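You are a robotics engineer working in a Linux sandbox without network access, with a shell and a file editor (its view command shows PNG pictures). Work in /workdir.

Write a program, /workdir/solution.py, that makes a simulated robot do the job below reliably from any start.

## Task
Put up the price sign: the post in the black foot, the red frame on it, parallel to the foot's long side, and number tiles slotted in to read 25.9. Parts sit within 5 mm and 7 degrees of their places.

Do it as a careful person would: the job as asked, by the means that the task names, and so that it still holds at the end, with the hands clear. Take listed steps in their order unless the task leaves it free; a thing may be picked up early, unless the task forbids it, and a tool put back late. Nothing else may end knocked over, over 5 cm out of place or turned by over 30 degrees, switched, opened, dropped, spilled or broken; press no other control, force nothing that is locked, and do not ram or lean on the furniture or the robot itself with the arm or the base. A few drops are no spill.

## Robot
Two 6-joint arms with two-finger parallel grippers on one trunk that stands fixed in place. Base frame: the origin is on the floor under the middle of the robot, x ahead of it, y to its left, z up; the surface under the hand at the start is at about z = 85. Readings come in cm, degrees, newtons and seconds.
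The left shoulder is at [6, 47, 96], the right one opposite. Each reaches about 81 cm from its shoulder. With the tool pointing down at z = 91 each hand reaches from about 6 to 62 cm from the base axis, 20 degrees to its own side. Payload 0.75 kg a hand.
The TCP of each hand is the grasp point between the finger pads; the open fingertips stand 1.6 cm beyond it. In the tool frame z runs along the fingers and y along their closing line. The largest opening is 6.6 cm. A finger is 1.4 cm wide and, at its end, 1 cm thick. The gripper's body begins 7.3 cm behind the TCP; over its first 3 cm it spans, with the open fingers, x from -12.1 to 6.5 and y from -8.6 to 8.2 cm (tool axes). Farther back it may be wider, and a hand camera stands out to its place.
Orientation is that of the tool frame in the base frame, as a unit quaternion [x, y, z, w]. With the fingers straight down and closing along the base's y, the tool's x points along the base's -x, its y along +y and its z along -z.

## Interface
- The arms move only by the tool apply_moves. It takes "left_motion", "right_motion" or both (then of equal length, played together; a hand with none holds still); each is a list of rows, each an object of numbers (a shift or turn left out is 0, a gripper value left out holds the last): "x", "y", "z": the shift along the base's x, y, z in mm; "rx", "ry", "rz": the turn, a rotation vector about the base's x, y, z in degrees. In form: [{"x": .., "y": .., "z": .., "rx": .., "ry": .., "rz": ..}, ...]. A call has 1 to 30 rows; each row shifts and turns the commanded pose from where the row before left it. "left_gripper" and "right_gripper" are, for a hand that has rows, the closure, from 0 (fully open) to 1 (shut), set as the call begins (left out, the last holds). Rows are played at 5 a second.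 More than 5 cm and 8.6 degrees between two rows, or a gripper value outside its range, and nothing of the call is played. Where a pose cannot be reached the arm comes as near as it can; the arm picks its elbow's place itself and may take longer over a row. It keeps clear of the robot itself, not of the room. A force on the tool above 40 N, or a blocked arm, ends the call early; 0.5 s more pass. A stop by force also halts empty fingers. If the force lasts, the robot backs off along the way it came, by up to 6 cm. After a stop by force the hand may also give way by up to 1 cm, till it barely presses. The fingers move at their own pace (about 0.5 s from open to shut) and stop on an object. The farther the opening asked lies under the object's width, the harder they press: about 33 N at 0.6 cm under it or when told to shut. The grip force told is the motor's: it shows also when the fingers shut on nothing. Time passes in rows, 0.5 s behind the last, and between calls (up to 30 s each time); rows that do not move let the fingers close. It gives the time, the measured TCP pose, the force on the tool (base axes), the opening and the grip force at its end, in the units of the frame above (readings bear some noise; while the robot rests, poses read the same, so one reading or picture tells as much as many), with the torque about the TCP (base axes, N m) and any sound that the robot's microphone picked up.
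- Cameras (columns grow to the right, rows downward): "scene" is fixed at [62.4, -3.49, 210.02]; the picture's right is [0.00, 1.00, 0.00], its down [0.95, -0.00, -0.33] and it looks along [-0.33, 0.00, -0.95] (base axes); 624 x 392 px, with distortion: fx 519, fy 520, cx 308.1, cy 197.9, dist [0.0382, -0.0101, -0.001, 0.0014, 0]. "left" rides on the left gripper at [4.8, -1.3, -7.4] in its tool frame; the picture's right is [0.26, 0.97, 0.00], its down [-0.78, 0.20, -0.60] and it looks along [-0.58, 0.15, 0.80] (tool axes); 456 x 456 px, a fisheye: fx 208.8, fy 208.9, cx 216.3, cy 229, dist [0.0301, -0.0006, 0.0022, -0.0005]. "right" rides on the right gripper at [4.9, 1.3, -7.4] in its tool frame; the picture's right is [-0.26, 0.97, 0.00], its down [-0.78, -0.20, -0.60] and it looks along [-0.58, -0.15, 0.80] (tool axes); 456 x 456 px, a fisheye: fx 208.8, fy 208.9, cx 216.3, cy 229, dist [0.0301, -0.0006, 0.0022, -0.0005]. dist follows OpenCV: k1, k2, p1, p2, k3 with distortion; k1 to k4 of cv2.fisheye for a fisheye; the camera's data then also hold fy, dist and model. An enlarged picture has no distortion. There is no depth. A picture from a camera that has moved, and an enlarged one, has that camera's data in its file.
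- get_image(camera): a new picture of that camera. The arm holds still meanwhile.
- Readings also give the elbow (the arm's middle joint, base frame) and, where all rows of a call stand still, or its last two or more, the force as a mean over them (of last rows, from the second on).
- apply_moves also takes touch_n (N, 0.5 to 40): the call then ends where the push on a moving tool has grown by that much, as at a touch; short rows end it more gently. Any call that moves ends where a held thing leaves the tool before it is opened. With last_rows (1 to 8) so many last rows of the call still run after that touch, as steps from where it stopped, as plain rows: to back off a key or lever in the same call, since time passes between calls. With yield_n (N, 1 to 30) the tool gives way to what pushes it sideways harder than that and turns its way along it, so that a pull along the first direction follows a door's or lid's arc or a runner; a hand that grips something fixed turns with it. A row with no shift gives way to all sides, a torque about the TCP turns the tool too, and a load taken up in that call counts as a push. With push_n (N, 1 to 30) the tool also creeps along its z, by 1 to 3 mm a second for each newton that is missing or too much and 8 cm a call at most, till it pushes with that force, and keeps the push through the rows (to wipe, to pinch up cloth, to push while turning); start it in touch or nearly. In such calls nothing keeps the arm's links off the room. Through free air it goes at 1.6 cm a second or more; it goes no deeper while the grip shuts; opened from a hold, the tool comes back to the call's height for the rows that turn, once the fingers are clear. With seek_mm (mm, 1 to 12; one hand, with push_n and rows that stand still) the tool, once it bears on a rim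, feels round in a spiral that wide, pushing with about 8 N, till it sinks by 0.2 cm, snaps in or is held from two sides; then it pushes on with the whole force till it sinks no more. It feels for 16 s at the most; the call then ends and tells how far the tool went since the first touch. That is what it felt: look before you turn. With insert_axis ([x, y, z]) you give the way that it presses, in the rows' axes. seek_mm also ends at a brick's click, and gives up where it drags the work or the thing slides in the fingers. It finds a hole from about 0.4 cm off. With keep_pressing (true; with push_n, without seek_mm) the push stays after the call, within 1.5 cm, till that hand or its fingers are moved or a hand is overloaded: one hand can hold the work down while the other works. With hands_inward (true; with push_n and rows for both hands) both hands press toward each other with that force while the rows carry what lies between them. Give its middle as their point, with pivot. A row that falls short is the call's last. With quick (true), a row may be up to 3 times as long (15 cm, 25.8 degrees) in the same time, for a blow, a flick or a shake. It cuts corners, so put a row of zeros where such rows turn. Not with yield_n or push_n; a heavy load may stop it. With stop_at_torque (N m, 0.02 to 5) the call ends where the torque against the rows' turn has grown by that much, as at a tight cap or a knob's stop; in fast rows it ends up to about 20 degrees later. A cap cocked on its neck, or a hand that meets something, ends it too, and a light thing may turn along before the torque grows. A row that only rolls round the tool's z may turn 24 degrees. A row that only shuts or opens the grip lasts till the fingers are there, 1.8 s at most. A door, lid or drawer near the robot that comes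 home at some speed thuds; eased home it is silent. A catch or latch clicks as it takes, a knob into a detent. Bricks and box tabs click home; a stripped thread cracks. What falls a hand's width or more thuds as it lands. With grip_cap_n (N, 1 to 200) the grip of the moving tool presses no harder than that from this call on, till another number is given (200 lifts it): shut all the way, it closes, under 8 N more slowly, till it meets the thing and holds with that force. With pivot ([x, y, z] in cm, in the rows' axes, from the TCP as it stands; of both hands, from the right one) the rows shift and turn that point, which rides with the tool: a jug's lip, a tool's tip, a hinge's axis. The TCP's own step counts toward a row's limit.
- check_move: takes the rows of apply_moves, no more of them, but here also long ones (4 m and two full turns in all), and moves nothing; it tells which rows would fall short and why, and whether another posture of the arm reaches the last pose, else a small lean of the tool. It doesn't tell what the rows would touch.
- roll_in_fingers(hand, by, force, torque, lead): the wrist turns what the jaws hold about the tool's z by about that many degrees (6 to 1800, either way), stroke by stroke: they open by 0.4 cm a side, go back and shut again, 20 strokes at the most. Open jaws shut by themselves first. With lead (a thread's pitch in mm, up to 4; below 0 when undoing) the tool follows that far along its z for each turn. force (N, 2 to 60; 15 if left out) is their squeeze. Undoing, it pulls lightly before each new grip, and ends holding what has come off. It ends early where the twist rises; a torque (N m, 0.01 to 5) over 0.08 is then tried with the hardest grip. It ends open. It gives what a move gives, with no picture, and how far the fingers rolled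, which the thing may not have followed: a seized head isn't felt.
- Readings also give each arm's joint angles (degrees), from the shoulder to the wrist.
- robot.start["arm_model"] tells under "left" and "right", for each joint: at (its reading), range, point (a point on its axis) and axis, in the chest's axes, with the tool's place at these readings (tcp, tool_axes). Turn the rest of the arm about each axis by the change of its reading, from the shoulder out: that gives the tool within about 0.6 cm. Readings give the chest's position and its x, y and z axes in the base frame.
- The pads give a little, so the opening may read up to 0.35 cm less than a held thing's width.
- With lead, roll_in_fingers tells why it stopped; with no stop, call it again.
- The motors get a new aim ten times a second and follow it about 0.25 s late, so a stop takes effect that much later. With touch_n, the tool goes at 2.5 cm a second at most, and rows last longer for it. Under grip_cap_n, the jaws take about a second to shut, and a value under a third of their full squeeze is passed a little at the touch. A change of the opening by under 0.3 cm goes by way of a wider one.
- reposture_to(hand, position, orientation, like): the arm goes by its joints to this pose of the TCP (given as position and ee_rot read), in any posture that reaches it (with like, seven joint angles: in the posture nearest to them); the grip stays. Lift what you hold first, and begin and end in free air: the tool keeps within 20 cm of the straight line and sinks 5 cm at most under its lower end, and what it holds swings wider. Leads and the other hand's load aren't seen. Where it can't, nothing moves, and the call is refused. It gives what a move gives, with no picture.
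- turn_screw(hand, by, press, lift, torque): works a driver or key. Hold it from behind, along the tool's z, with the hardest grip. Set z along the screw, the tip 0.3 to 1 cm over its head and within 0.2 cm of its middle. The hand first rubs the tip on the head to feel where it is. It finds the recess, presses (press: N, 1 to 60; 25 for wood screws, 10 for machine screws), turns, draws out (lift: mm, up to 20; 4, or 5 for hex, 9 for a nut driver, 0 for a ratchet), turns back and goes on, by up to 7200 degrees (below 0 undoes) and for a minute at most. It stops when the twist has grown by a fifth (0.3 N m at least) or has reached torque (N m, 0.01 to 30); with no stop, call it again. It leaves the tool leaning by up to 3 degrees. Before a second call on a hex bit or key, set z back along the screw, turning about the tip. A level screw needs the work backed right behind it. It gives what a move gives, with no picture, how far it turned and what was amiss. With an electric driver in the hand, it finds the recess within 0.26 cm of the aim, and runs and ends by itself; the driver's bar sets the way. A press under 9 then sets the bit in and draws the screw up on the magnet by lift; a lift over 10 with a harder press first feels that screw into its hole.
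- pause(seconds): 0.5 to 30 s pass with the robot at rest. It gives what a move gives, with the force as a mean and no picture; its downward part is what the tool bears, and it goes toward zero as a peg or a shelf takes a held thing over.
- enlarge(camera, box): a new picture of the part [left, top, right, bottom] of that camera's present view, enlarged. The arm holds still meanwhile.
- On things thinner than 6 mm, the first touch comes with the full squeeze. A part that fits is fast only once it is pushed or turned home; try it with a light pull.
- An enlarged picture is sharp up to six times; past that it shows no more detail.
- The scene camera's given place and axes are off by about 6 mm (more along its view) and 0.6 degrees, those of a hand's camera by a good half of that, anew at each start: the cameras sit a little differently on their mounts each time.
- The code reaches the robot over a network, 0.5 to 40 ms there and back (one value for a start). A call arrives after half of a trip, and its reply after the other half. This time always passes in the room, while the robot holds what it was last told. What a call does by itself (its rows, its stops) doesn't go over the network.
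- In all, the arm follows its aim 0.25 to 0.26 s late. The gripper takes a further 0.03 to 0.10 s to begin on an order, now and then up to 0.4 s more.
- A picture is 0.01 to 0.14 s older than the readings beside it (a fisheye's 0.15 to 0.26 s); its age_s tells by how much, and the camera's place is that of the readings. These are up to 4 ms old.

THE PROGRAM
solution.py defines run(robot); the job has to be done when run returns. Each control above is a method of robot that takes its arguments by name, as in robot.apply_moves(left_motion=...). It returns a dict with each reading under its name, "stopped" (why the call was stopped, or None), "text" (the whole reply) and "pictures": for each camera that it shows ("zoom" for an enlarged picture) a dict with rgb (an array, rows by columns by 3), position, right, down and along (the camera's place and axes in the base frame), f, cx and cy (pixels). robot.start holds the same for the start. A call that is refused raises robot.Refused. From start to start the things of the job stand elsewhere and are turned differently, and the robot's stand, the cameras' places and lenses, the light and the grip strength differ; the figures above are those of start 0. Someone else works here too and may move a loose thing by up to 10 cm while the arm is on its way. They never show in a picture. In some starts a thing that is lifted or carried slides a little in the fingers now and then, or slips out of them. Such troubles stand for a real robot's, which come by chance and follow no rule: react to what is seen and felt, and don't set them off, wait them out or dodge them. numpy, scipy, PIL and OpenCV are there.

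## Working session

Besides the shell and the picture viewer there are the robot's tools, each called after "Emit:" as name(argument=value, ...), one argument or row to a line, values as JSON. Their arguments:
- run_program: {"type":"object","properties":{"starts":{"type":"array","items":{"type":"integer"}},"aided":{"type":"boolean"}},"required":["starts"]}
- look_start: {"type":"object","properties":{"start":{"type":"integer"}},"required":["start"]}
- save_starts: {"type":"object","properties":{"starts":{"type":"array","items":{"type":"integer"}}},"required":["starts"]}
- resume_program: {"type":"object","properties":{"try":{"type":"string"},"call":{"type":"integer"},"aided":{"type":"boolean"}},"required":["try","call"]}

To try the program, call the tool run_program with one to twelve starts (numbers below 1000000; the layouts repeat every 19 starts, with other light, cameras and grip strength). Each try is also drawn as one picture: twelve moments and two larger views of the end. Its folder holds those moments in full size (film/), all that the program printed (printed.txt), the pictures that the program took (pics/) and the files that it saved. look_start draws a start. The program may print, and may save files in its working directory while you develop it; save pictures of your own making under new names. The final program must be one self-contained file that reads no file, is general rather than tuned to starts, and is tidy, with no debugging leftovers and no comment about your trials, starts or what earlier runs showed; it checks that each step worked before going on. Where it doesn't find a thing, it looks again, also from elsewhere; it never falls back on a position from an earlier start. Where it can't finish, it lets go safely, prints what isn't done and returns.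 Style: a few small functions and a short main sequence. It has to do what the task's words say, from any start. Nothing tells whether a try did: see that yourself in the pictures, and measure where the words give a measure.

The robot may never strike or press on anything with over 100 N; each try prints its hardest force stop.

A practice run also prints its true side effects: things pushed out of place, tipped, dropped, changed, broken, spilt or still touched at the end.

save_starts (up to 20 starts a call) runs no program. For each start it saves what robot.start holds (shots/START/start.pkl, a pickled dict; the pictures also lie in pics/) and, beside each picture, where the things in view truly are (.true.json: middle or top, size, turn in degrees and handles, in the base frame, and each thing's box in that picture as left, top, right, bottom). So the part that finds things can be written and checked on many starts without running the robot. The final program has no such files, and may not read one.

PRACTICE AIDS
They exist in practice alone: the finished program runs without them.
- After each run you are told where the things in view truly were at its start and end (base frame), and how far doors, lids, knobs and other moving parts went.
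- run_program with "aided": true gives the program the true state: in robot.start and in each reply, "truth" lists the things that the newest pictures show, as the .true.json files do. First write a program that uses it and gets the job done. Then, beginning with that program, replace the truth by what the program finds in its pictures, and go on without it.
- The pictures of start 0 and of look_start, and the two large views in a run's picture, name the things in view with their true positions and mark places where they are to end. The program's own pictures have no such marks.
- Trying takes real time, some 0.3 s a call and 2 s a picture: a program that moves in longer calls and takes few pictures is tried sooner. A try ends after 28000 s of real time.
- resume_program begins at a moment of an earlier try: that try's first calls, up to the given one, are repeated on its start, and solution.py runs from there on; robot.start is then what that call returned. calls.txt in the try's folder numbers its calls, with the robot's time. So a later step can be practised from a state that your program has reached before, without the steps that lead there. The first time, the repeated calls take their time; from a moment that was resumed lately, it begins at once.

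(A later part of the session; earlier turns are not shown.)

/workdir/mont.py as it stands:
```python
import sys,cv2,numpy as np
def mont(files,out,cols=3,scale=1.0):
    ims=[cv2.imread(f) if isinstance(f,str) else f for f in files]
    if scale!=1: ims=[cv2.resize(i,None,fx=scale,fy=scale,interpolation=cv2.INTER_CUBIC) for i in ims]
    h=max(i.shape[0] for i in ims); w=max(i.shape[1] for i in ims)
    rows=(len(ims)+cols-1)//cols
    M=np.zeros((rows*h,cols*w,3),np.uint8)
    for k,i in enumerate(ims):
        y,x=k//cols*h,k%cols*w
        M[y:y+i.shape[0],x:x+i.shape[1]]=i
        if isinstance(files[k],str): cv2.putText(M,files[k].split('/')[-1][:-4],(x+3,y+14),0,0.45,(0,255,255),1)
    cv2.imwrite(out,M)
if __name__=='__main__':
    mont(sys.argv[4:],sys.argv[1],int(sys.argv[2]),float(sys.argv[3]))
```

View /workdir/tmp/a.png

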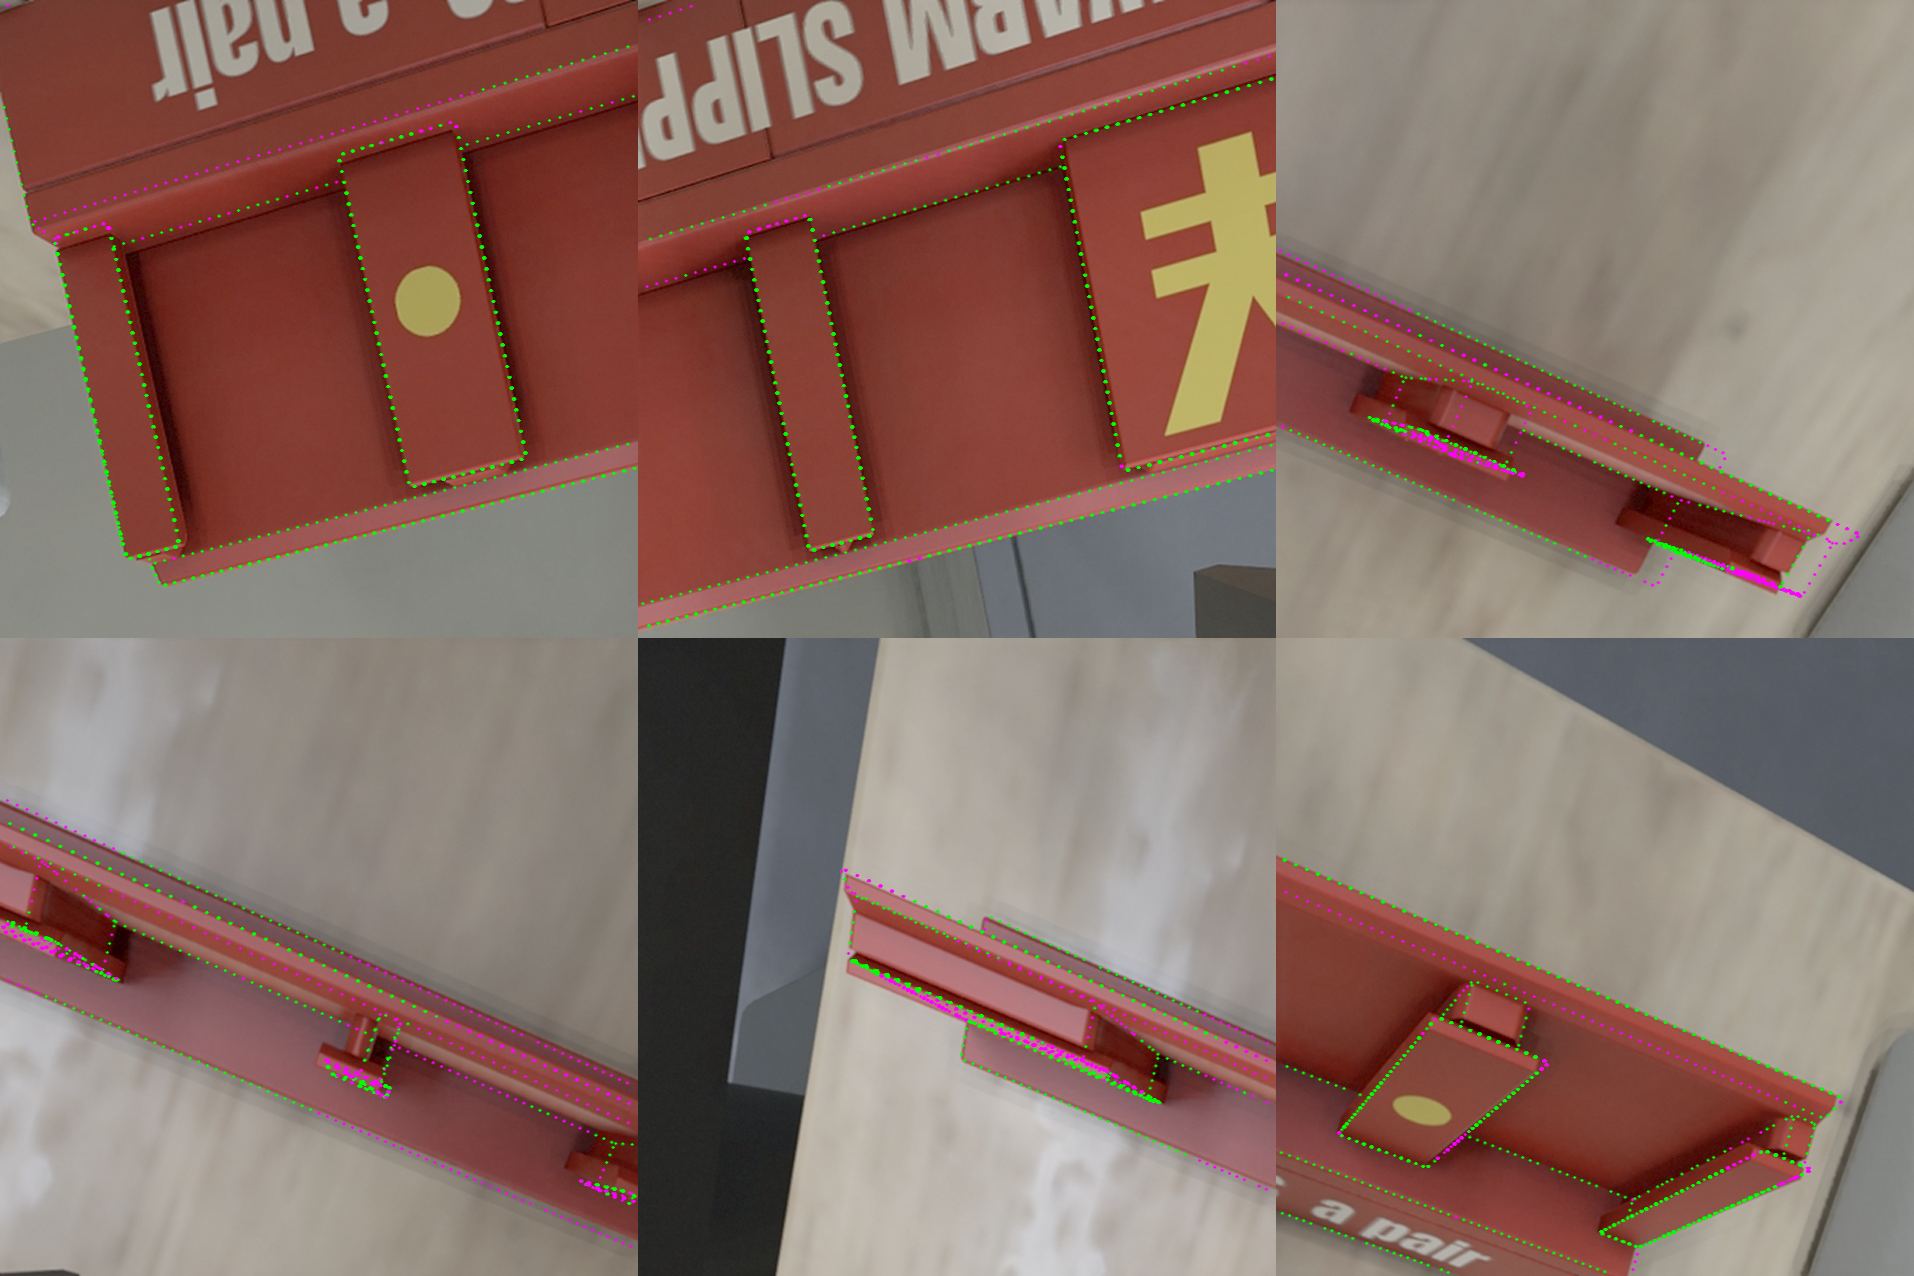

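```bash
cd /workdir && ls -la . src runs && cat src/a_geometry.py src/c_vision.py
```

```text
.:
total 104
drwxr-xr-x  8 agent agent 4096 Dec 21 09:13 .
drwxr-xr-x 22 root  root  4096 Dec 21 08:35 ..
-rw-r--r--  1 agent agent  414 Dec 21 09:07 an1.py
-rw-r--r--  1 agent agent  645 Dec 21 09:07 an2.py
-rw-r--r--  1 agent agent 1984 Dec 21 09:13 cal_frame.py
-rw-r--r--  1 agent agent 1967 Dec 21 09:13 calib.py
-rw-r--r--  1 agent agent  982 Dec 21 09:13 dev.py
-rw-r--r--  1 agent agent 1726 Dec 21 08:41 explore1.py
-rw-r--r--  1 agent agent 1306 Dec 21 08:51 explore2.py
-rw-r--r--  1 agent agent 1693 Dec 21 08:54 explore3.py
-rw-r--r--  1 agent agent 1502 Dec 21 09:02 explore4.py
-rw-r--r--  1 agent agent  957 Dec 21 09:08 explore5.py
-rw-r--r--  1 agent agent 1531 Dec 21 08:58 feas.py
-rw-r--r--  1 agent agent 1258 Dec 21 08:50 kin.py
-rw-r--r--  1 agent agent  350 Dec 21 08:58 layouts.py
-rw-r--r--  1 agent agent 4132 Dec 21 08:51 lib0.py
-rw-r--r--  1 agent agent  715 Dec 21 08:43 mont.py
drwxr-xr-x  2 agent agent 4096 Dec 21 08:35 pics
drwxr-xr-x  9 agent agent 4096 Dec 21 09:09 runs
drwxr-xr-x 29 agent agent 4096 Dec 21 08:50 shots
-rw-r--r--  1 agent agent 5089 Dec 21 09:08 solution.py
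drwxr-xr-x  2 agent agent 4096 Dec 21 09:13 src
drwxr-xr-x  3 agent agent 4096 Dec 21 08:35 start0
drwxr-xr-x  2 agent agent 4096 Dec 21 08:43 tmp

runs:
total 36
drwxr-xr-x 9 agent agent 4096 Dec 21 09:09 .
drwxr-xr-x 8 agent agent 4096 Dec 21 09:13 ..
drwxr-xr-x 4 agent agent 4096 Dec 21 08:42 002_start0
drwxr-xr-x 4 agent agent 4096 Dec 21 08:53 004_start0
drwxr-xr-x 4 agent agent 4096 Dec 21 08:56 005_start0
drwxr-xr-x 4 agent agent 4096 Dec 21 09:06 006_start0
drwxr-xr-x 4 agent agent 4096 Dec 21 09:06 006_start17
drwxr-xr-x 4 agent agent 4096 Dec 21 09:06 006_start4
drwxr-xr-x 4 agent agent 4096 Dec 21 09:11 007_start0

src:
total 24
drwxr-xr-x 2 agent agent  4096 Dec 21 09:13 .
drwxr-xr-x 8 agent agent  4096 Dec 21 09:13 ..
-rw-r--r-- 1 agent agent  4093 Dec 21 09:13 a_geometry.py
-rw-r--r-- 1 agent agent 11176 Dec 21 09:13 c_vision.py
import itertools

import cv2
import numpy as np
from scipy.spatial import ConvexHull
from scipy.spatial.transform import Rotation


# ---------------------------------------------------------------- poses (4 x 4 matrices, cm and degrees)

def shift(x=0.0, y=0.0, z=0.0):
    pose = np.eye(4)
    pose[:3, 3] = x, y, z
    return pose


def turn(x=0.0, y=0.0, z=0.0):
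    """The pose of a rotation vector."""
    pose = np.eye(4)
    pose[:3, :3] = cv2.Rodrigues(np.radians([x, y, z]))[0]
    return pose


def from_vector(vector):
    return shift(*vector[:3]) @ turn(*vector[3:])


def to_vector(pose):
    return np.r_[pose[:3, 3], Rotation.from_matrix(pose[:3, :3]).as_rotvec(degrees=True)]


def inverse(pose):
    return np.linalg.inv(pose)


def apply(pose, points):
    return np.asarray(points, float) @ pose[:3, :3].T + pose[:3, 3]


def wrap(angle):
    return (angle + 180.0) % 360.0 - 180.0


def bearing(vector):
    return np.degrees(np.arctan2(vector[1], vector[0]))


def yaw_of(pose):
    return bearing(pose[:3, 0])


def unit(vectors):
    return vectors / (np.linalg.norm(vectors, axis=-1, keepdims=True) + 1e-12)


# ---------------------------------------------------------------- shapes

class Shape:
    """A union of convex solids, with its faces' planes and with points along its edges."""

    def __init__(self, solids, colour):
        self.colour = np.array(colour, float)
        self.solids = [np.array(corners, float) for corners in solids]
        self.corners = np.vstack(self.solids)
        self.planes = np.tile([0.0, 0.0, 1.0, -1e3], (len(solids), 12, 1))
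        samples, first = [], 0
        for index, corners in enumerate(self.solids):
            planes = ConvexHull(corners).equations
            planes = planes[np.unique(planes.round(4) + 0.0, axis=0, return_index=True)[1]]
            self.planes[index, :len(planes)] = planes
            on = np.abs(corners @ planes[:, :3].T + planes[:, 3]) < 1e-3
            for a, b in itertools.combinations(range(len(corners)), 2):
                length = np.linalg.norm(corners[a] - corners[b])
                if (on[a] & on[b]).sum() >= 2 and length > 0.05:
                    count = int(np.ceil(length / 0.15))
                    samples += [(first + a, first + b, (k + 0.5) / count) for k in range(count)]
            first += len(corners)
        self.a, self.b, self.share = (np.array(column) for column in zip(*samples))
        span = self.corners[self.b] - self.corners[self.a]
        self.points = self.corners[self.a] + self.share[:, None] * span
        self.tangents = unit(span)


def block(x, y, z, bevel=(0, 0, 0, 0), rise=0.0):
    """A box over the ranges x, y, z; over the last rise its four sides lean in by bevel."""
    corners = list(itertools.product(x, y, (z[0], z[1] - rise)))
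    if rise:
        corners += itertools.product((x[0] + bevel[0], x[1] - bevel[1]), (y[0] + bevel[2], y[1] - bevel[3]), [z[1]])
    return corners


def socket(x, y, inner, outer, z, mouth, rise):
    """Four walls round a hole at x, y (half sizes inner and outer) that widens by mouth over the last rise."""
    rings = [(inner, z[0]), (outer, z[0]), (inner, z[1] - rise), (np.add(inner, mouth), z[1]), (outer, z[1])]
    signs = [(1, 1), (-1, 1), (-1, -1), (1, -1), (1, 1)]
    return [[(x + sx * half[0], y + sy * half[1], height) for half, height in rings for sx, sy in signs[k:k + 2]]
            for k in range(4)]


class Body:
    """A shape (or a bare frame of reference) that rides on its parent."""

    def __init__(self, name, shape=None, parent=None, pose=None):
        self.name, self.shape, self.parent = name, shape, parent
        self.pose = np.eye(4) if pose is None else pose

    @property
    def world(self):
        return self.pose if self.parent is None else self.parent.world @ self.pose

    def ride_on(self, parent):
        self.pose = self.world if parent is None else inverse(parent.world) @ self.world
        self.parent = parent

    def rides_on(self, bodies):
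        return self in bodies or (self.parent is not None and self.parent.rides_on(bodies))


# ---------------------------------------------------------------- fitting shapes to pictures

class Picture:
    """A picture with its lens; camera is the Body whose axes are the picture's right, down and along."""

    def __init__(self, data, camera):
        self.data, self.camera = data, camera
        self.rgb = np.asarray(data["rgb"])
        self.size = np.array(self.rgb.shape[1::-1])
        self.focal = np.array([data["f"], data.get("fy", data["f"])])
        self.centre = np.array([data["cx"], data["cy"]])

    def project(self, points):
        """Pixels of points that are given in the camera's axes."""
        model, k = self.data.get("model"), self.data.get("dist")
        if model == "fisheye":
            angle = np.arctan2(np.hypot(points[:, 0], points[:, 1]), points[:, 2])
            flat = unit(points[:, :2]) * (angle * np.polyval([*k[::-1], 1], angle ** 2))[:, None]
        else:
            flat = points[:, :2] / np.maximum(points[:, 2:], 1e-3)
            if model == "radial":
                r2 = np.minimum((flat ** 2).sum(axis=1, keepdims=True), 2.0)
                skew = np.array([k[3], k[2]])
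                flat = flat * (np.polyval([k[4], k[1], k[0], 1], r2) + 2 * (flat @ skew)[:, None]) + r2 * skew
        return flat * self.focal + self.centre

    def pixels(self, world_points):
        return self.project(apply(inverse(self.camera.world), np.atleast_2d(world_points)))

    def shows(self, pixels, margin=2):
        inside = ((pixels > margin) & (pixels < self.size - 1 - margin)).all(axis=1)
        if self.data.get("model") == "fisheye":
            inside &= np.linalg.norm(pixels - self.centre, axis=1) < 1.08 * self.focal[0] - margin
        return inside

    def shades(self, pixels, blur=0.0):
        """The logarithm of the colour at an array (rows, columns, 2) of pixels."""
        image = self.rgb.astype(np.float32)
        image = cv2.GaussianBlur(image, (0, 0), blur) if blur > 0.5 else image
        pixels = pixels.astype(np.float32)
        return np.log(8 + cv2.remap(image, pixels[..., 0], pixels[..., 1], cv2.INTER_LINEAR,
                                    borderMode=cv2.BORDER_REPLICATE))


def cast(camera, bodies, rays):
    """Distance, body number (-1 for none) and face normal where rays from the camera first hit."""
    depth, which, normal = np.full(len(rays), np.inf), np.full(len(rays), -1), np.zeros((len(rays), 3))
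    for number, body in enumerate(bodies):
        seen_from = inverse(body.world) @ camera.world
        eye, local = seen_from[:3, 3], rays @ seen_from[:3, :3].T
        for corners, planes in zip(body.shape.solids, body.shape.planes):
            middle = corners.mean(axis=0)
            near = np.flatnonzero(((middle - eye) ** 2).sum() - (local @ (middle - eye)) ** 2
                                  < ((corners - middle) ** 2).sum(axis=1).max())
            slope = local[near] @ planes[:, :3].T + 1e-12
            reach = -(planes[:, :3] @ eye + planes[:, 3]) / slope
            entries = np.where(slope < 0, reach, -np.inf)
            entry = entries.max(axis=1)
            hit = (entry > 0) & (entry < np.where(slope > 0, reach, np.inf).min(axis=1)) & (entry < depth[near])
            depth[near[hit]], which[near[hit]] = entry[hit], number
            normal[near[hit]] = planes[entries[hit].argmax(axis=1), :3]
    return depth, which, normal


class Edges:
    """The edge points of some bodies that a picture should show, given all bodies that may hide them."""

    def __init__(self, picture, bodies, hiding):
        self.picture, self.bodies = picture, bodies
        view = inverse(picture.camera.world)
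        parts = [self.candidates(number, view @ body.world) for number, body in enumerate(bodies)]
        owner, index, points, tangents = (np.concatenate(column) for column in zip(*parts))
        across = unit(np.cross(points, tangents))
        distance = np.linalg.norm(points, axis=1)
        rays, aside = unit(points), across * 0.7 / picture.focal[0]
        everything = bodies + [body for body in hiding if body not in bodies]
        depth, which, normal = (np.split(column, 3) for column in
                                cast(picture.camera, everything, unit(np.vstack([rays, rays - aside, rays + aside]))))
        crease = (normal[1] * normal[2]).sum(axis=1) < 0.95
        gap = np.abs(np.minimum(depth[1], 1e3) - np.minimum(depth[2], 1e3)) > 0.5
        keep = ((depth[0] > distance - 0.03) & ((which[1] == owner) | (which[2] == owner))
                & ((which[1] != which[2]) | crease | gap))
        colours = np.array([body.shape.colour for body in everything] + [np.zeros(3)])
        self.owner, self.index = owner[keep], index[keep]
        self.contrast = (colours[which[2]] - colours[which[1]])[keep]
        self.outline = (which[1] != which[2])[keep]
        points, tangents, across = points[keep], tangents[keep], across[keep]
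        self.start = picture.project(points)
        self.along = unit(picture.project(points + 0.01 * tangents) - self.start)
        self.normal = self.along[:, ::-1] * [-1, 1]
        self.normal *= np.sign(((picture.project(points + 0.01 * across) - self.start) * self.normal)
                               .sum(axis=1, keepdims=True))

    def candidates(self, number, pose):
        """A body's edge points within the picture, thinned to about one in six pixels of each edge."""
        shape = self.bodies[number].shape
        points = apply(pose, shape.points)
        pixels = self.picture.project(points)
        index = np.flatnonzero(self.picture.shows(pixels) & (points[:, 2] > 1))
        cell = (pixels[index] // 6) @ [1, 200] + 4e4 * (shape.a[index] * 1e3 + shape.b[index])
        index = index[np.unique(cell, return_index=True)[1]]
        return np.full(len(index), number), index, points[index], shape.tangents[index] @ pose[:3, :3].T

    def offsets(self):
        """How far the edges have moved along their normals since they were sampled, in pixels."""
        view, points = inverse(self.picture.camera.world), np.zeros((len(self.owner), 3))
        for number, body in enumerate(self.bodies):
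            own = self.owner == number
            points[own] = apply(view @ body.world, body.shape.points[self.index[own]])
        return ((self.picture.project(points) - self.start) * self.normal).sum(axis=1)

    def evidence(self, step):
        """For each point, how much the picture looks like its edge at the offsets step * STEPS, 0 to 1."""
        if not len(self.owner):
            return np.zeros((0, len(STEPS)))
        reach = step * np.arange(STEPS[0] - 2, STEPS[-1] + 3)
        line = self.start[:, None] + reach[:, None] * self.normal[:, None]
        shades = np.mean([self.picture.shades(line + k * self.along[:, None], 0.6 * step) for k in (-2, 0, 2)], axis=0)
        change = (shades[:, 4:] + shades[:, 3:-1] - shades[:, 1:-3] - shades[:, :-4]) / 2
        known = np.abs(self.contrast).sum(axis=1) > 0
        signed = np.maximum((change * self.contrast[:, None]).sum(axis=2), 0)
        plain = np.linalg.norm(change, axis=2) * np.where(self.outline | (step < 1), 1.0, 0.3)[:, None]
        strength = np.where(known[:, None], signed, plain)
        visible = self.picture.shows(line[:, 2:-2].reshape(-1, 2), step).reshape(strength.shape)
        return visible * strength / (strength + 0.25)


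STEPS = np.arange(-16, 17)


def nearest_peaks(evidence, expected, width):
    """The place (in steps) and strength of each row's best peak near its expected place."""
    inner = evidence[:, 1:-1]
    peak = (inner > evidence[:, :-2]) & (inner >= evidence[:, 2:])
    best = 1 + (peak * inner ** 2 * np.exp(-0.5 * ((STEPS[1:-1] - expected[:, None]) / width) ** 2)).argmax(axis=1)
    rows = np.arange(len(best))
    before, top, after = (evidence[rows, best + k] for k in (-1, 0, 1))
    fraction = np.clip(0.5 * (after - before) / (2 * top - before - after + 1e-9), -0.5, 0.5)
    return STEPS[best] + fraction, top * peak[rows, best - 1]


def best_guess(evidence, slopes, trials=3000):
    """The change (in units of the priors) that lays most edges on evidence, by narrowing random search."""
    random, centre = np.random.default_rng(0), np.zeros(slopes.shape[1])
    rows = random.permutation(len(slopes))[:400]
    table = np.pad(evidence[rows] ** 2, ((0, 0), (1, 1)))
    for spread in (1.3, 0.5, 0.2):
        guesses = np.vstack([centre, centre + spread * random.normal(size=(trials, len(centre)))])
        columns = np.clip(np.rint(guesses @ slopes[rows].T).astype(int) - STEPS[0] + 1, 0, table.shape[1] - 1)
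        score = table[np.arange(len(rows)), columns].mean(axis=1) - 0.002 * (guesses ** 2).sum(axis=1)
        centre = guesses[score.argmax()]
    return centre


def fit(pictures, bodies, free, hiding=(), search=True):
    """Move the free bodies till the edges of the given bodies lie on those in the pictures.

    free maps a body to the uncertainty of its pose: six spreads in its own axes, 0 for what is fixed.
    """
    anchors = {body: body.pose for body in free}
    spreads = np.concatenate([free[body] for body in free]).astype(float)
    active = np.flatnonzero(spreads)

    def place(state):
        vector = np.zeros(len(spreads))
        vector[active] = state * spreads[active]
        for body, part in zip(free, vector.reshape(-1, 6)):
            body.pose = anchors[body] @ from_vector(part)

    state, step = np.zeros(len(active)), None
    for level in range(6):
        edges = [Edges(picture, bodies, hiding) for picture in pictures]
        slopes = []
        for nudge in 0.01 * np.eye(len(active)):
            place(state + nudge)
            slopes.append(np.concatenate([edge.offsets() for edge in edges]) / 0.01)
        slopes = np.array(slopes).T
        if len(slopes) < 10:
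            break
        last = step is not None and step <= 0.5
        if step is None:
            step = np.clip(np.linalg.norm(slopes, axis=1).mean() / 5, 0.5, 9) if search else 0.7
        else:
            step = max(step / 2.5, 0.5)
        evidence, slopes = np.vstack([edge.evidence(step) for edge in edges]), slopes / step
        change = best_guess(evidence, slopes) if search and level == 0 else np.zeros(len(active))
        for width in (3.0, 2.5, 2.0, 2.0):
            expected = slopes @ change
            found, strength = nearest_peaks(evidence, expected, width)
            weight = 0.5 * strength ** 2 / (1 + ((found - expected) / (0.6 * width)) ** 2) ** 2
            change = np.linalg.solve((slopes.T * weight) @ slopes + np.eye(len(active)),
                                     (slopes.T * weight) @ found - state)
        state = state + change
        place(state)
        if last:
            break
    place(state)


def agreement(pictures, body, hiding=()):
    """The share of a body's outline that the pictures show where it is thought to be."""
    hits = []
    for picture in pictures:
        edges = Edges(picture, [body], hiding)
        found, strength = nearest_peaks(edges.evidence(0.6), np.zeros(len(edges.owner)), 3.0)
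        hits += list(((np.abs(found) < 2.5) & (strength > 0.2))[edges.outline])
    return sum(hits) / max(len(hits), 20)
```

```bash
cd /workdir && cat dev.py calib.py cal_frame.py lib0.py layouts.py
```

```text
import json,glob,pickle,sys,time
for _f in ('a_geometry','c_vision'): exec(open(f'/workdir/src/{_f}.py').read())
np.set_printoptions(precision=2,suppress=True,linewidth=170)
from mont import mont
def loadpic(path):
    d=json.load(open(path+'.json')); d['rgb']=cv2.imread(path+'.png')[...,::-1].copy(); return d
def campose(d):
    T=np.eye(4); R=np.array([d['right'],d['down'],d['along']],float).T
    u,s,v=np.linalg.svd(R); T[:3,:3]=u@v; T[:3,3]=d['position']; return T
def overlay(pic,bodies,hiding=(),scale=2,gamma=0.6):
    im=(255*(pic.rgb[...,::-1]/255.)**gamma).astype(np.uint8)
    im=cv2.resize(im,None,fx=scale,fy=scale,interpolation=cv2.INTER_CUBIC)
    e=Edges(pic,list(bodies),hiding)
    found,st=nearest_peaks(e.evidence(0.6),np.zeros(len(e.owner)),3.0)
    for p,f,s in zip(e.start,found,st):
        c=(0,255,0) if abs(f)<2.5 and s>0.2 else (255,0,255)
        cv2.circle(im,tuple(np.rint(((p+0.5)*scale-0.5)*16).astype(int)),14,c,-1,cv2.LINE_AA,4)
    return im
from dev import *
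def calibrate(pics,bodies,builders,params,psig,free,hiding=(),steps=(2,1.2,0.8,0.5,0.5,0.5,0.5),verbose=True):
    """builders: body -> function(params) -> solids"""
    keys=[k for k in params if psig.get(k,psig['*'])>0]; p0=dict(params)
    anchors={b:b.pose for b in free}; spreads=np.concatenate([free[b] for b in free]).astype(float); act=np.flatnonzero(spreads)
    def setall(x,rebuild):
        v=np.zeros(len(spreads)); v[act]=x[:len(act)]*spreads[act]
        for b,part in zip(free,v.reshape(-1,6)): b.pose=anchors[b]@from_vector(part)
        for k,val in zip(keys,x[len(act):]): params[k]=p0[k]+val*psig.get(k,psig['*'])
        done={}
        for b,f in builders.items():
            if rebuild:
                if f not in done: done[f]=Shape(f(params),b.shape.colour)
                b.shape=done[f]
            else:
                s=b.shape; c=np.vstack([np.array(q,float) for q in f(params)]); s.points=c[s.a]+s.share[:,None]*(c[s.b]-c[s.a])
    x=np.zeros(len(act)+len(keys))
    for step in steps:
        setall(x,True)
        E=[Edges(p,bodies if not hasattr(p,'bodies') else p.bodies,hiding if not hasattr(p,'hiding') else p.hiding) for p in pics]
        J=[]
        for n in 0.01*np.eye(len(x)):
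            setall(x+n,False); J.append(np.concatenate([e.offsets() for e in E])/0.01)
        J=np.array(J).T/step; ev=np.vstack([e.evidence(step) for e in E]); ch=np.zeros(len(x))
        for width in (4,3,2.5,2,2):
            ex=J@ch; f,s=nearest_peaks(ev,ex,width); w=0.5*s**2/(1+((f-ex)/(0.6*width))**2)**2
            H=(J.T*w)@J+np.eye(len(x)); ch=np.linalg.solve(H,(J.T*w)@f-x)
        x+=ch
        if verbose: print('step',step,'n',len(f),'inl %.2f'%np.mean((abs(f-ex)*step<1)&(s>0.15)),'rms %.2f'%(step*np.sqrt((w*(f-ex)**2).sum()/w.sum())))
    setall(x,True); sd=np.sqrt(np.diag(np.linalg.inv(H)))[len(act):]
    print(', '.join('%s=%.3f(%.3f)'%(k,params[k],s*psig.get(k,psig['*'])) for k,s in zip(keys,sd)))
from calib import *
P=dict(L=8.8,by=1.2,bh=2.7,gb=0.28,bb=0.6,H=7.7,bcy=0.25,bcz=0.4,gf=-0.28,lf=-0.5,lh=7.25,lcy=0.15,lcz=0.2,rh=7.25,rc=0.13,rz=0.2,
       r0=-5.2,r1=-1.05,r2=-0.75,r3=3.35,r4=4.25,r5=8.4,l0=-4.9,l1=-1.35,l2=-0.45,l3=3.0,l4=4.6,l5=8.05)
def frame(p):
    L=p['L']; s=[block((-L,L),(-p['by'],p['by']),(0,p['bh'])),block((-L,L),(p['gb'],p['bb']),(p['bh'],p['H']),(0,0,p['bcy'],0),p['bcz'])]
    r=[-L]+[p['r%d'%k] for k in range(6)]+[L]; l=[-L]+[p['l%d'%k] for k in range(6)]+[L]
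    for k in range(4):
        s.append(block(r[2*k:2*k+2],(p['gf'],p['gb']),(p['bh'],p['rh']),(p['rc']*(k>0),p['rc']*(k<3),0,0),p['rz']))
        s.append(block(l[2*k:2*k+2],(p['lf'],p['gf']),(p['bh'],p['lh']),(0,0,0,p['lcy']),p['lcz']))
    return s
RED=(1,-1,0)
fr=Body('frame',Shape(frame(P),RED),None,shift(36.3,19,85)@turn(z=3))
D='runs/004_start0/pics/'
groups=[['007','009','011'],['017','019','021','023'],['026','028','030','032'],['036'],['040'],['045']]
pics=[];free={};ims=[]
for g in groups:
    ds=[loadpic(D+n+'_zoom') for n in g]
    hand=Body('h',None,None,campose(ds[0])@shift(z=10)); ps=[Picture(d,Body('c',None,hand,inverse(hand.pose)@campose(d))) for d in ds]
    t=time.time(); fit(ps[:1],[fr],{hand:[1,1,1,3,3,3]}); fit(ps,[fr],{hand:[.3,.3,.3,1,1,1]})
    print(g,to_vector(inverse(campose(ds[0])@shift(z=10))@hand.pose),[round(agreement([p],fr),2) for p in ps],time.time()-t)
    pics+=ps; free[hand]=[.3,.3,.3,1,1,1]
for n in ('007',):
    d=loadpic('runs/002_start0/pics/'+n+'_zoom'); hand=Body('h',None,None,campose(d)@shift(z=120)); p=Picture(d,Body('c',None,hand,shift(z=-120)))
    fit([p],[fr],{hand:[1,1,1,.5,.5,3]}); pics.append(p); free[hand]=[.3,.3,1,.5,.5,1]; print(agreement([p],fr))
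calibrate(pics,[fr],{fr:frame},P,{'*':0.1,'L':0.02,'H':0.03},free,steps=(3,2,2,1.2,1.2,0.8,0.8,0.5,0.5,0.5))
mont([overlay(pics[k],[fr],scale=1.4) for k in (1,2,4,5,6,8)],'tmp/a.png',3)
mont([overlay(pics[k],[fr],scale=1.4) for k in (0,9,10,12,13)],'tmp/b.png',3)
import numpy as np, cv2, json, pickle
from scipy.spatial.transform import Rotation as Rot
np.set_printoptions(precision=2,suppress=True,linewidth=160)
def Rz(a): return Rot.from_euler('z',a,degrees=True).as_matrix()
def Ry(a): return Rot.from_euler('y',a,degrees=True).as_matrix()
def Rx(a): return Rot.from_euler('x',a,degrees=True).as_matrix()
def rv(R): return Rot.from_matrix(R).as_rotvec(degrees=True)
def tool(yaw, tilt=0.0):
    """fingers down, leaning by tilt toward the heading yaw"""
    return Rz(yaw)@Ry(180-tilt)
SH={'left':np.array([6,47,96.]),'right':np.array([6,-47,96.])}
def ik(side,p,R):
    w=p-20*R[:,2]-SH[side]; L1,L2=30.58,30.0
    r=np.hypot(w[0],w[1]); d=np.linalg.norm(w)
    el=np.arccos(np.clip((d*d-L1*L1-L2*L2)/(2*L1*L2),-1,1))
    a1=np.arctan2(r,w[2])-np.arctan2(L2*np.sin(el),L1+L2*np.cos(el))
    az=np.degrees(np.arctan2(w[1],w[0]))
    M=(Rz(az)@Ry(np.degrees(a1+el))).T@R
    e=Rot.from_matrix(M).as_euler('ZYZ',degrees=True); s=1 if side=='right' else -1
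    return d,np.array([s*az,np.degrees(a1)-11.2,np.degrees(el)+11.2,s*e[0],e[1],s*e[2]])
def project(pic,P):
    R=np.array([pic['right'],pic['down'],pic['along']]); c=(np.atleast_2d(P)-pic['position'])@R.T
    x,y=c[:,0]/c[:,2],c[:,1]/c[:,2]; m=pic.get('model'); d=pic.get('dist')
    if m=='fisheye':
        r=np.hypot(c[:,0],c[:,1]); th=np.arctan2(r,c[:,2]); t=th*(1+d[0]*th**2+d[1]*th**4+d[2]*th**6+d[3]*th**8)
        x,y=c[:,0]*t/r,c[:,1]*t/r
    elif m=='radial':
        r2=x*x+y*y;k=1+d[0]*r2+d[1]*r2*r2+d[4]*r2**3
        x,y=x*k+2*d[2]*x*y+d[3]*(r2+2*x*x),y*k+d[2]*(r2+2*y*y)+2*d[3]*x*y
    return np.c_[pic['f']*x+pic['cx'],pic.get('fy',pic['f'])*y+pic['cy']]
class Arm:
    def __init__(s, robot, side):
        s.r=robot; s.side=side; s.last=robot.start
        s.cam=np.array([4.85,1.3 if side=='right' else -1.3,-7.4])
    @property
    def p(s): return np.array(s.last[s.side+'_position'],float)
    @property
    def R(s): return Rot.from_quat(s.last[s.side+'_ee_rot']).as_matrix()
    @property
    def F(s): return np.array(s.last[s.side+'_force'],float)
    @property
    def w(s): return s.last[s.side+'_gripper_width']
    def call(s, rows, grip=None, **kw):
        a={s.side+'_motion':rows}
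        if grip is not None: a[s.side+'_gripper']=grip
        s.last=s.r.apply_moves(**a, **kw)
        return s.last
    def rel(s,d,w=(0,0,0),step=3.0,grip=None,**kw):
        d=np.array(d,float);w=np.array(w,float)
        n=max(1,int(np.ceil(max(np.linalg.norm(d)/step,np.linalg.norm(w)/8))))
        row=dict(x=d[0]*10/n,y=d[1]*10/n,z=d[2]*10/n,rx=w[0]/n,ry=w[1]/n,rz=w[2]/n)
        row={k:float(v) for k,v in row.items()}
        while n>0:
            k=min(n,30); s.call([row]*k,grip,**kw); n-=k
        return s.last
    def show(s,tag=''):
        print(s.side,tag,'t',s.last['t'],'p',s.p,'F',s.F,'w',s.w,s.last[s.side+'_grip_force'],s.last['stopped'],[l for l in s.last['text'].split('\n') if not l.startswith(('left','right','chest','t:'))])
    def goto(s,p,R=None,step=3.0,grip=None,fix=0,**kw):
        R=s.R if R is None else R; p=np.array(p,float)
        d,q=ik(s.side,p,R)
        for k in range(fix+1):
            s.rel(p-s.p,rv(R@s.R.T),step,grip,**kw)
            print(s.side,'goto',p,'reach %.1f'%d,'err',s.p-p,rv(s.R@R.T),s.last['stopped'],s.F,[l for l in s.last['text'].split('\n') if not l.startswith(('left','right','chest','t:'))])
        return s.last
    def grip(s,g,n=4,**kw):
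        s.call([{'x':0.0}]*n,g,**kw); s.show('grip')
    def view(s,target,yaw,tilt,dist,size=6,zoom=True):
        R=tool(yaw,tilt); v=np.array([-0.12,0,1.]); v/=np.linalg.norm(v)
        s.goto(np.array(target)-R@(s.cam+v*dist),R)
        if zoom: return snap(s.r,s.side,target,size)
def snap(robot,cam,target,size):
    pic=robot.get_image(camera=cam)['pictures'][cam]
    u=project(pic,target)[0]; h=pic['f']*size/np.linalg.norm(np.array(target)-pic['position'])
    H,W=pic['rgb'].shape[:2]; hy=h*H/W
    return robot.enlarge(camera=cam,box=[int(max(0,u[0]-h)),int(max(0,u[1]-hy)),int(min(W,u[0]+h)),int(min(H,u[1]+hy))])
def find(truth,name):
    for t in truth:
        if t['name']==name: return t
import json,numpy as np
def layout(i):
    t={x['name']:x for x in json.load(open(f'/workdir/shots/{i}/pics/000_scene.true.json'))['things']}
    g=lambda n:(np.array(t[n]['centre']),t[n]['yaw'])
    return dict(foot=g('sign foot'),post=g('sign post'),frame=g('price frame'),t2=g('number two tile'),t5=g('number five tile'),t9=g('number nine tile'))
```

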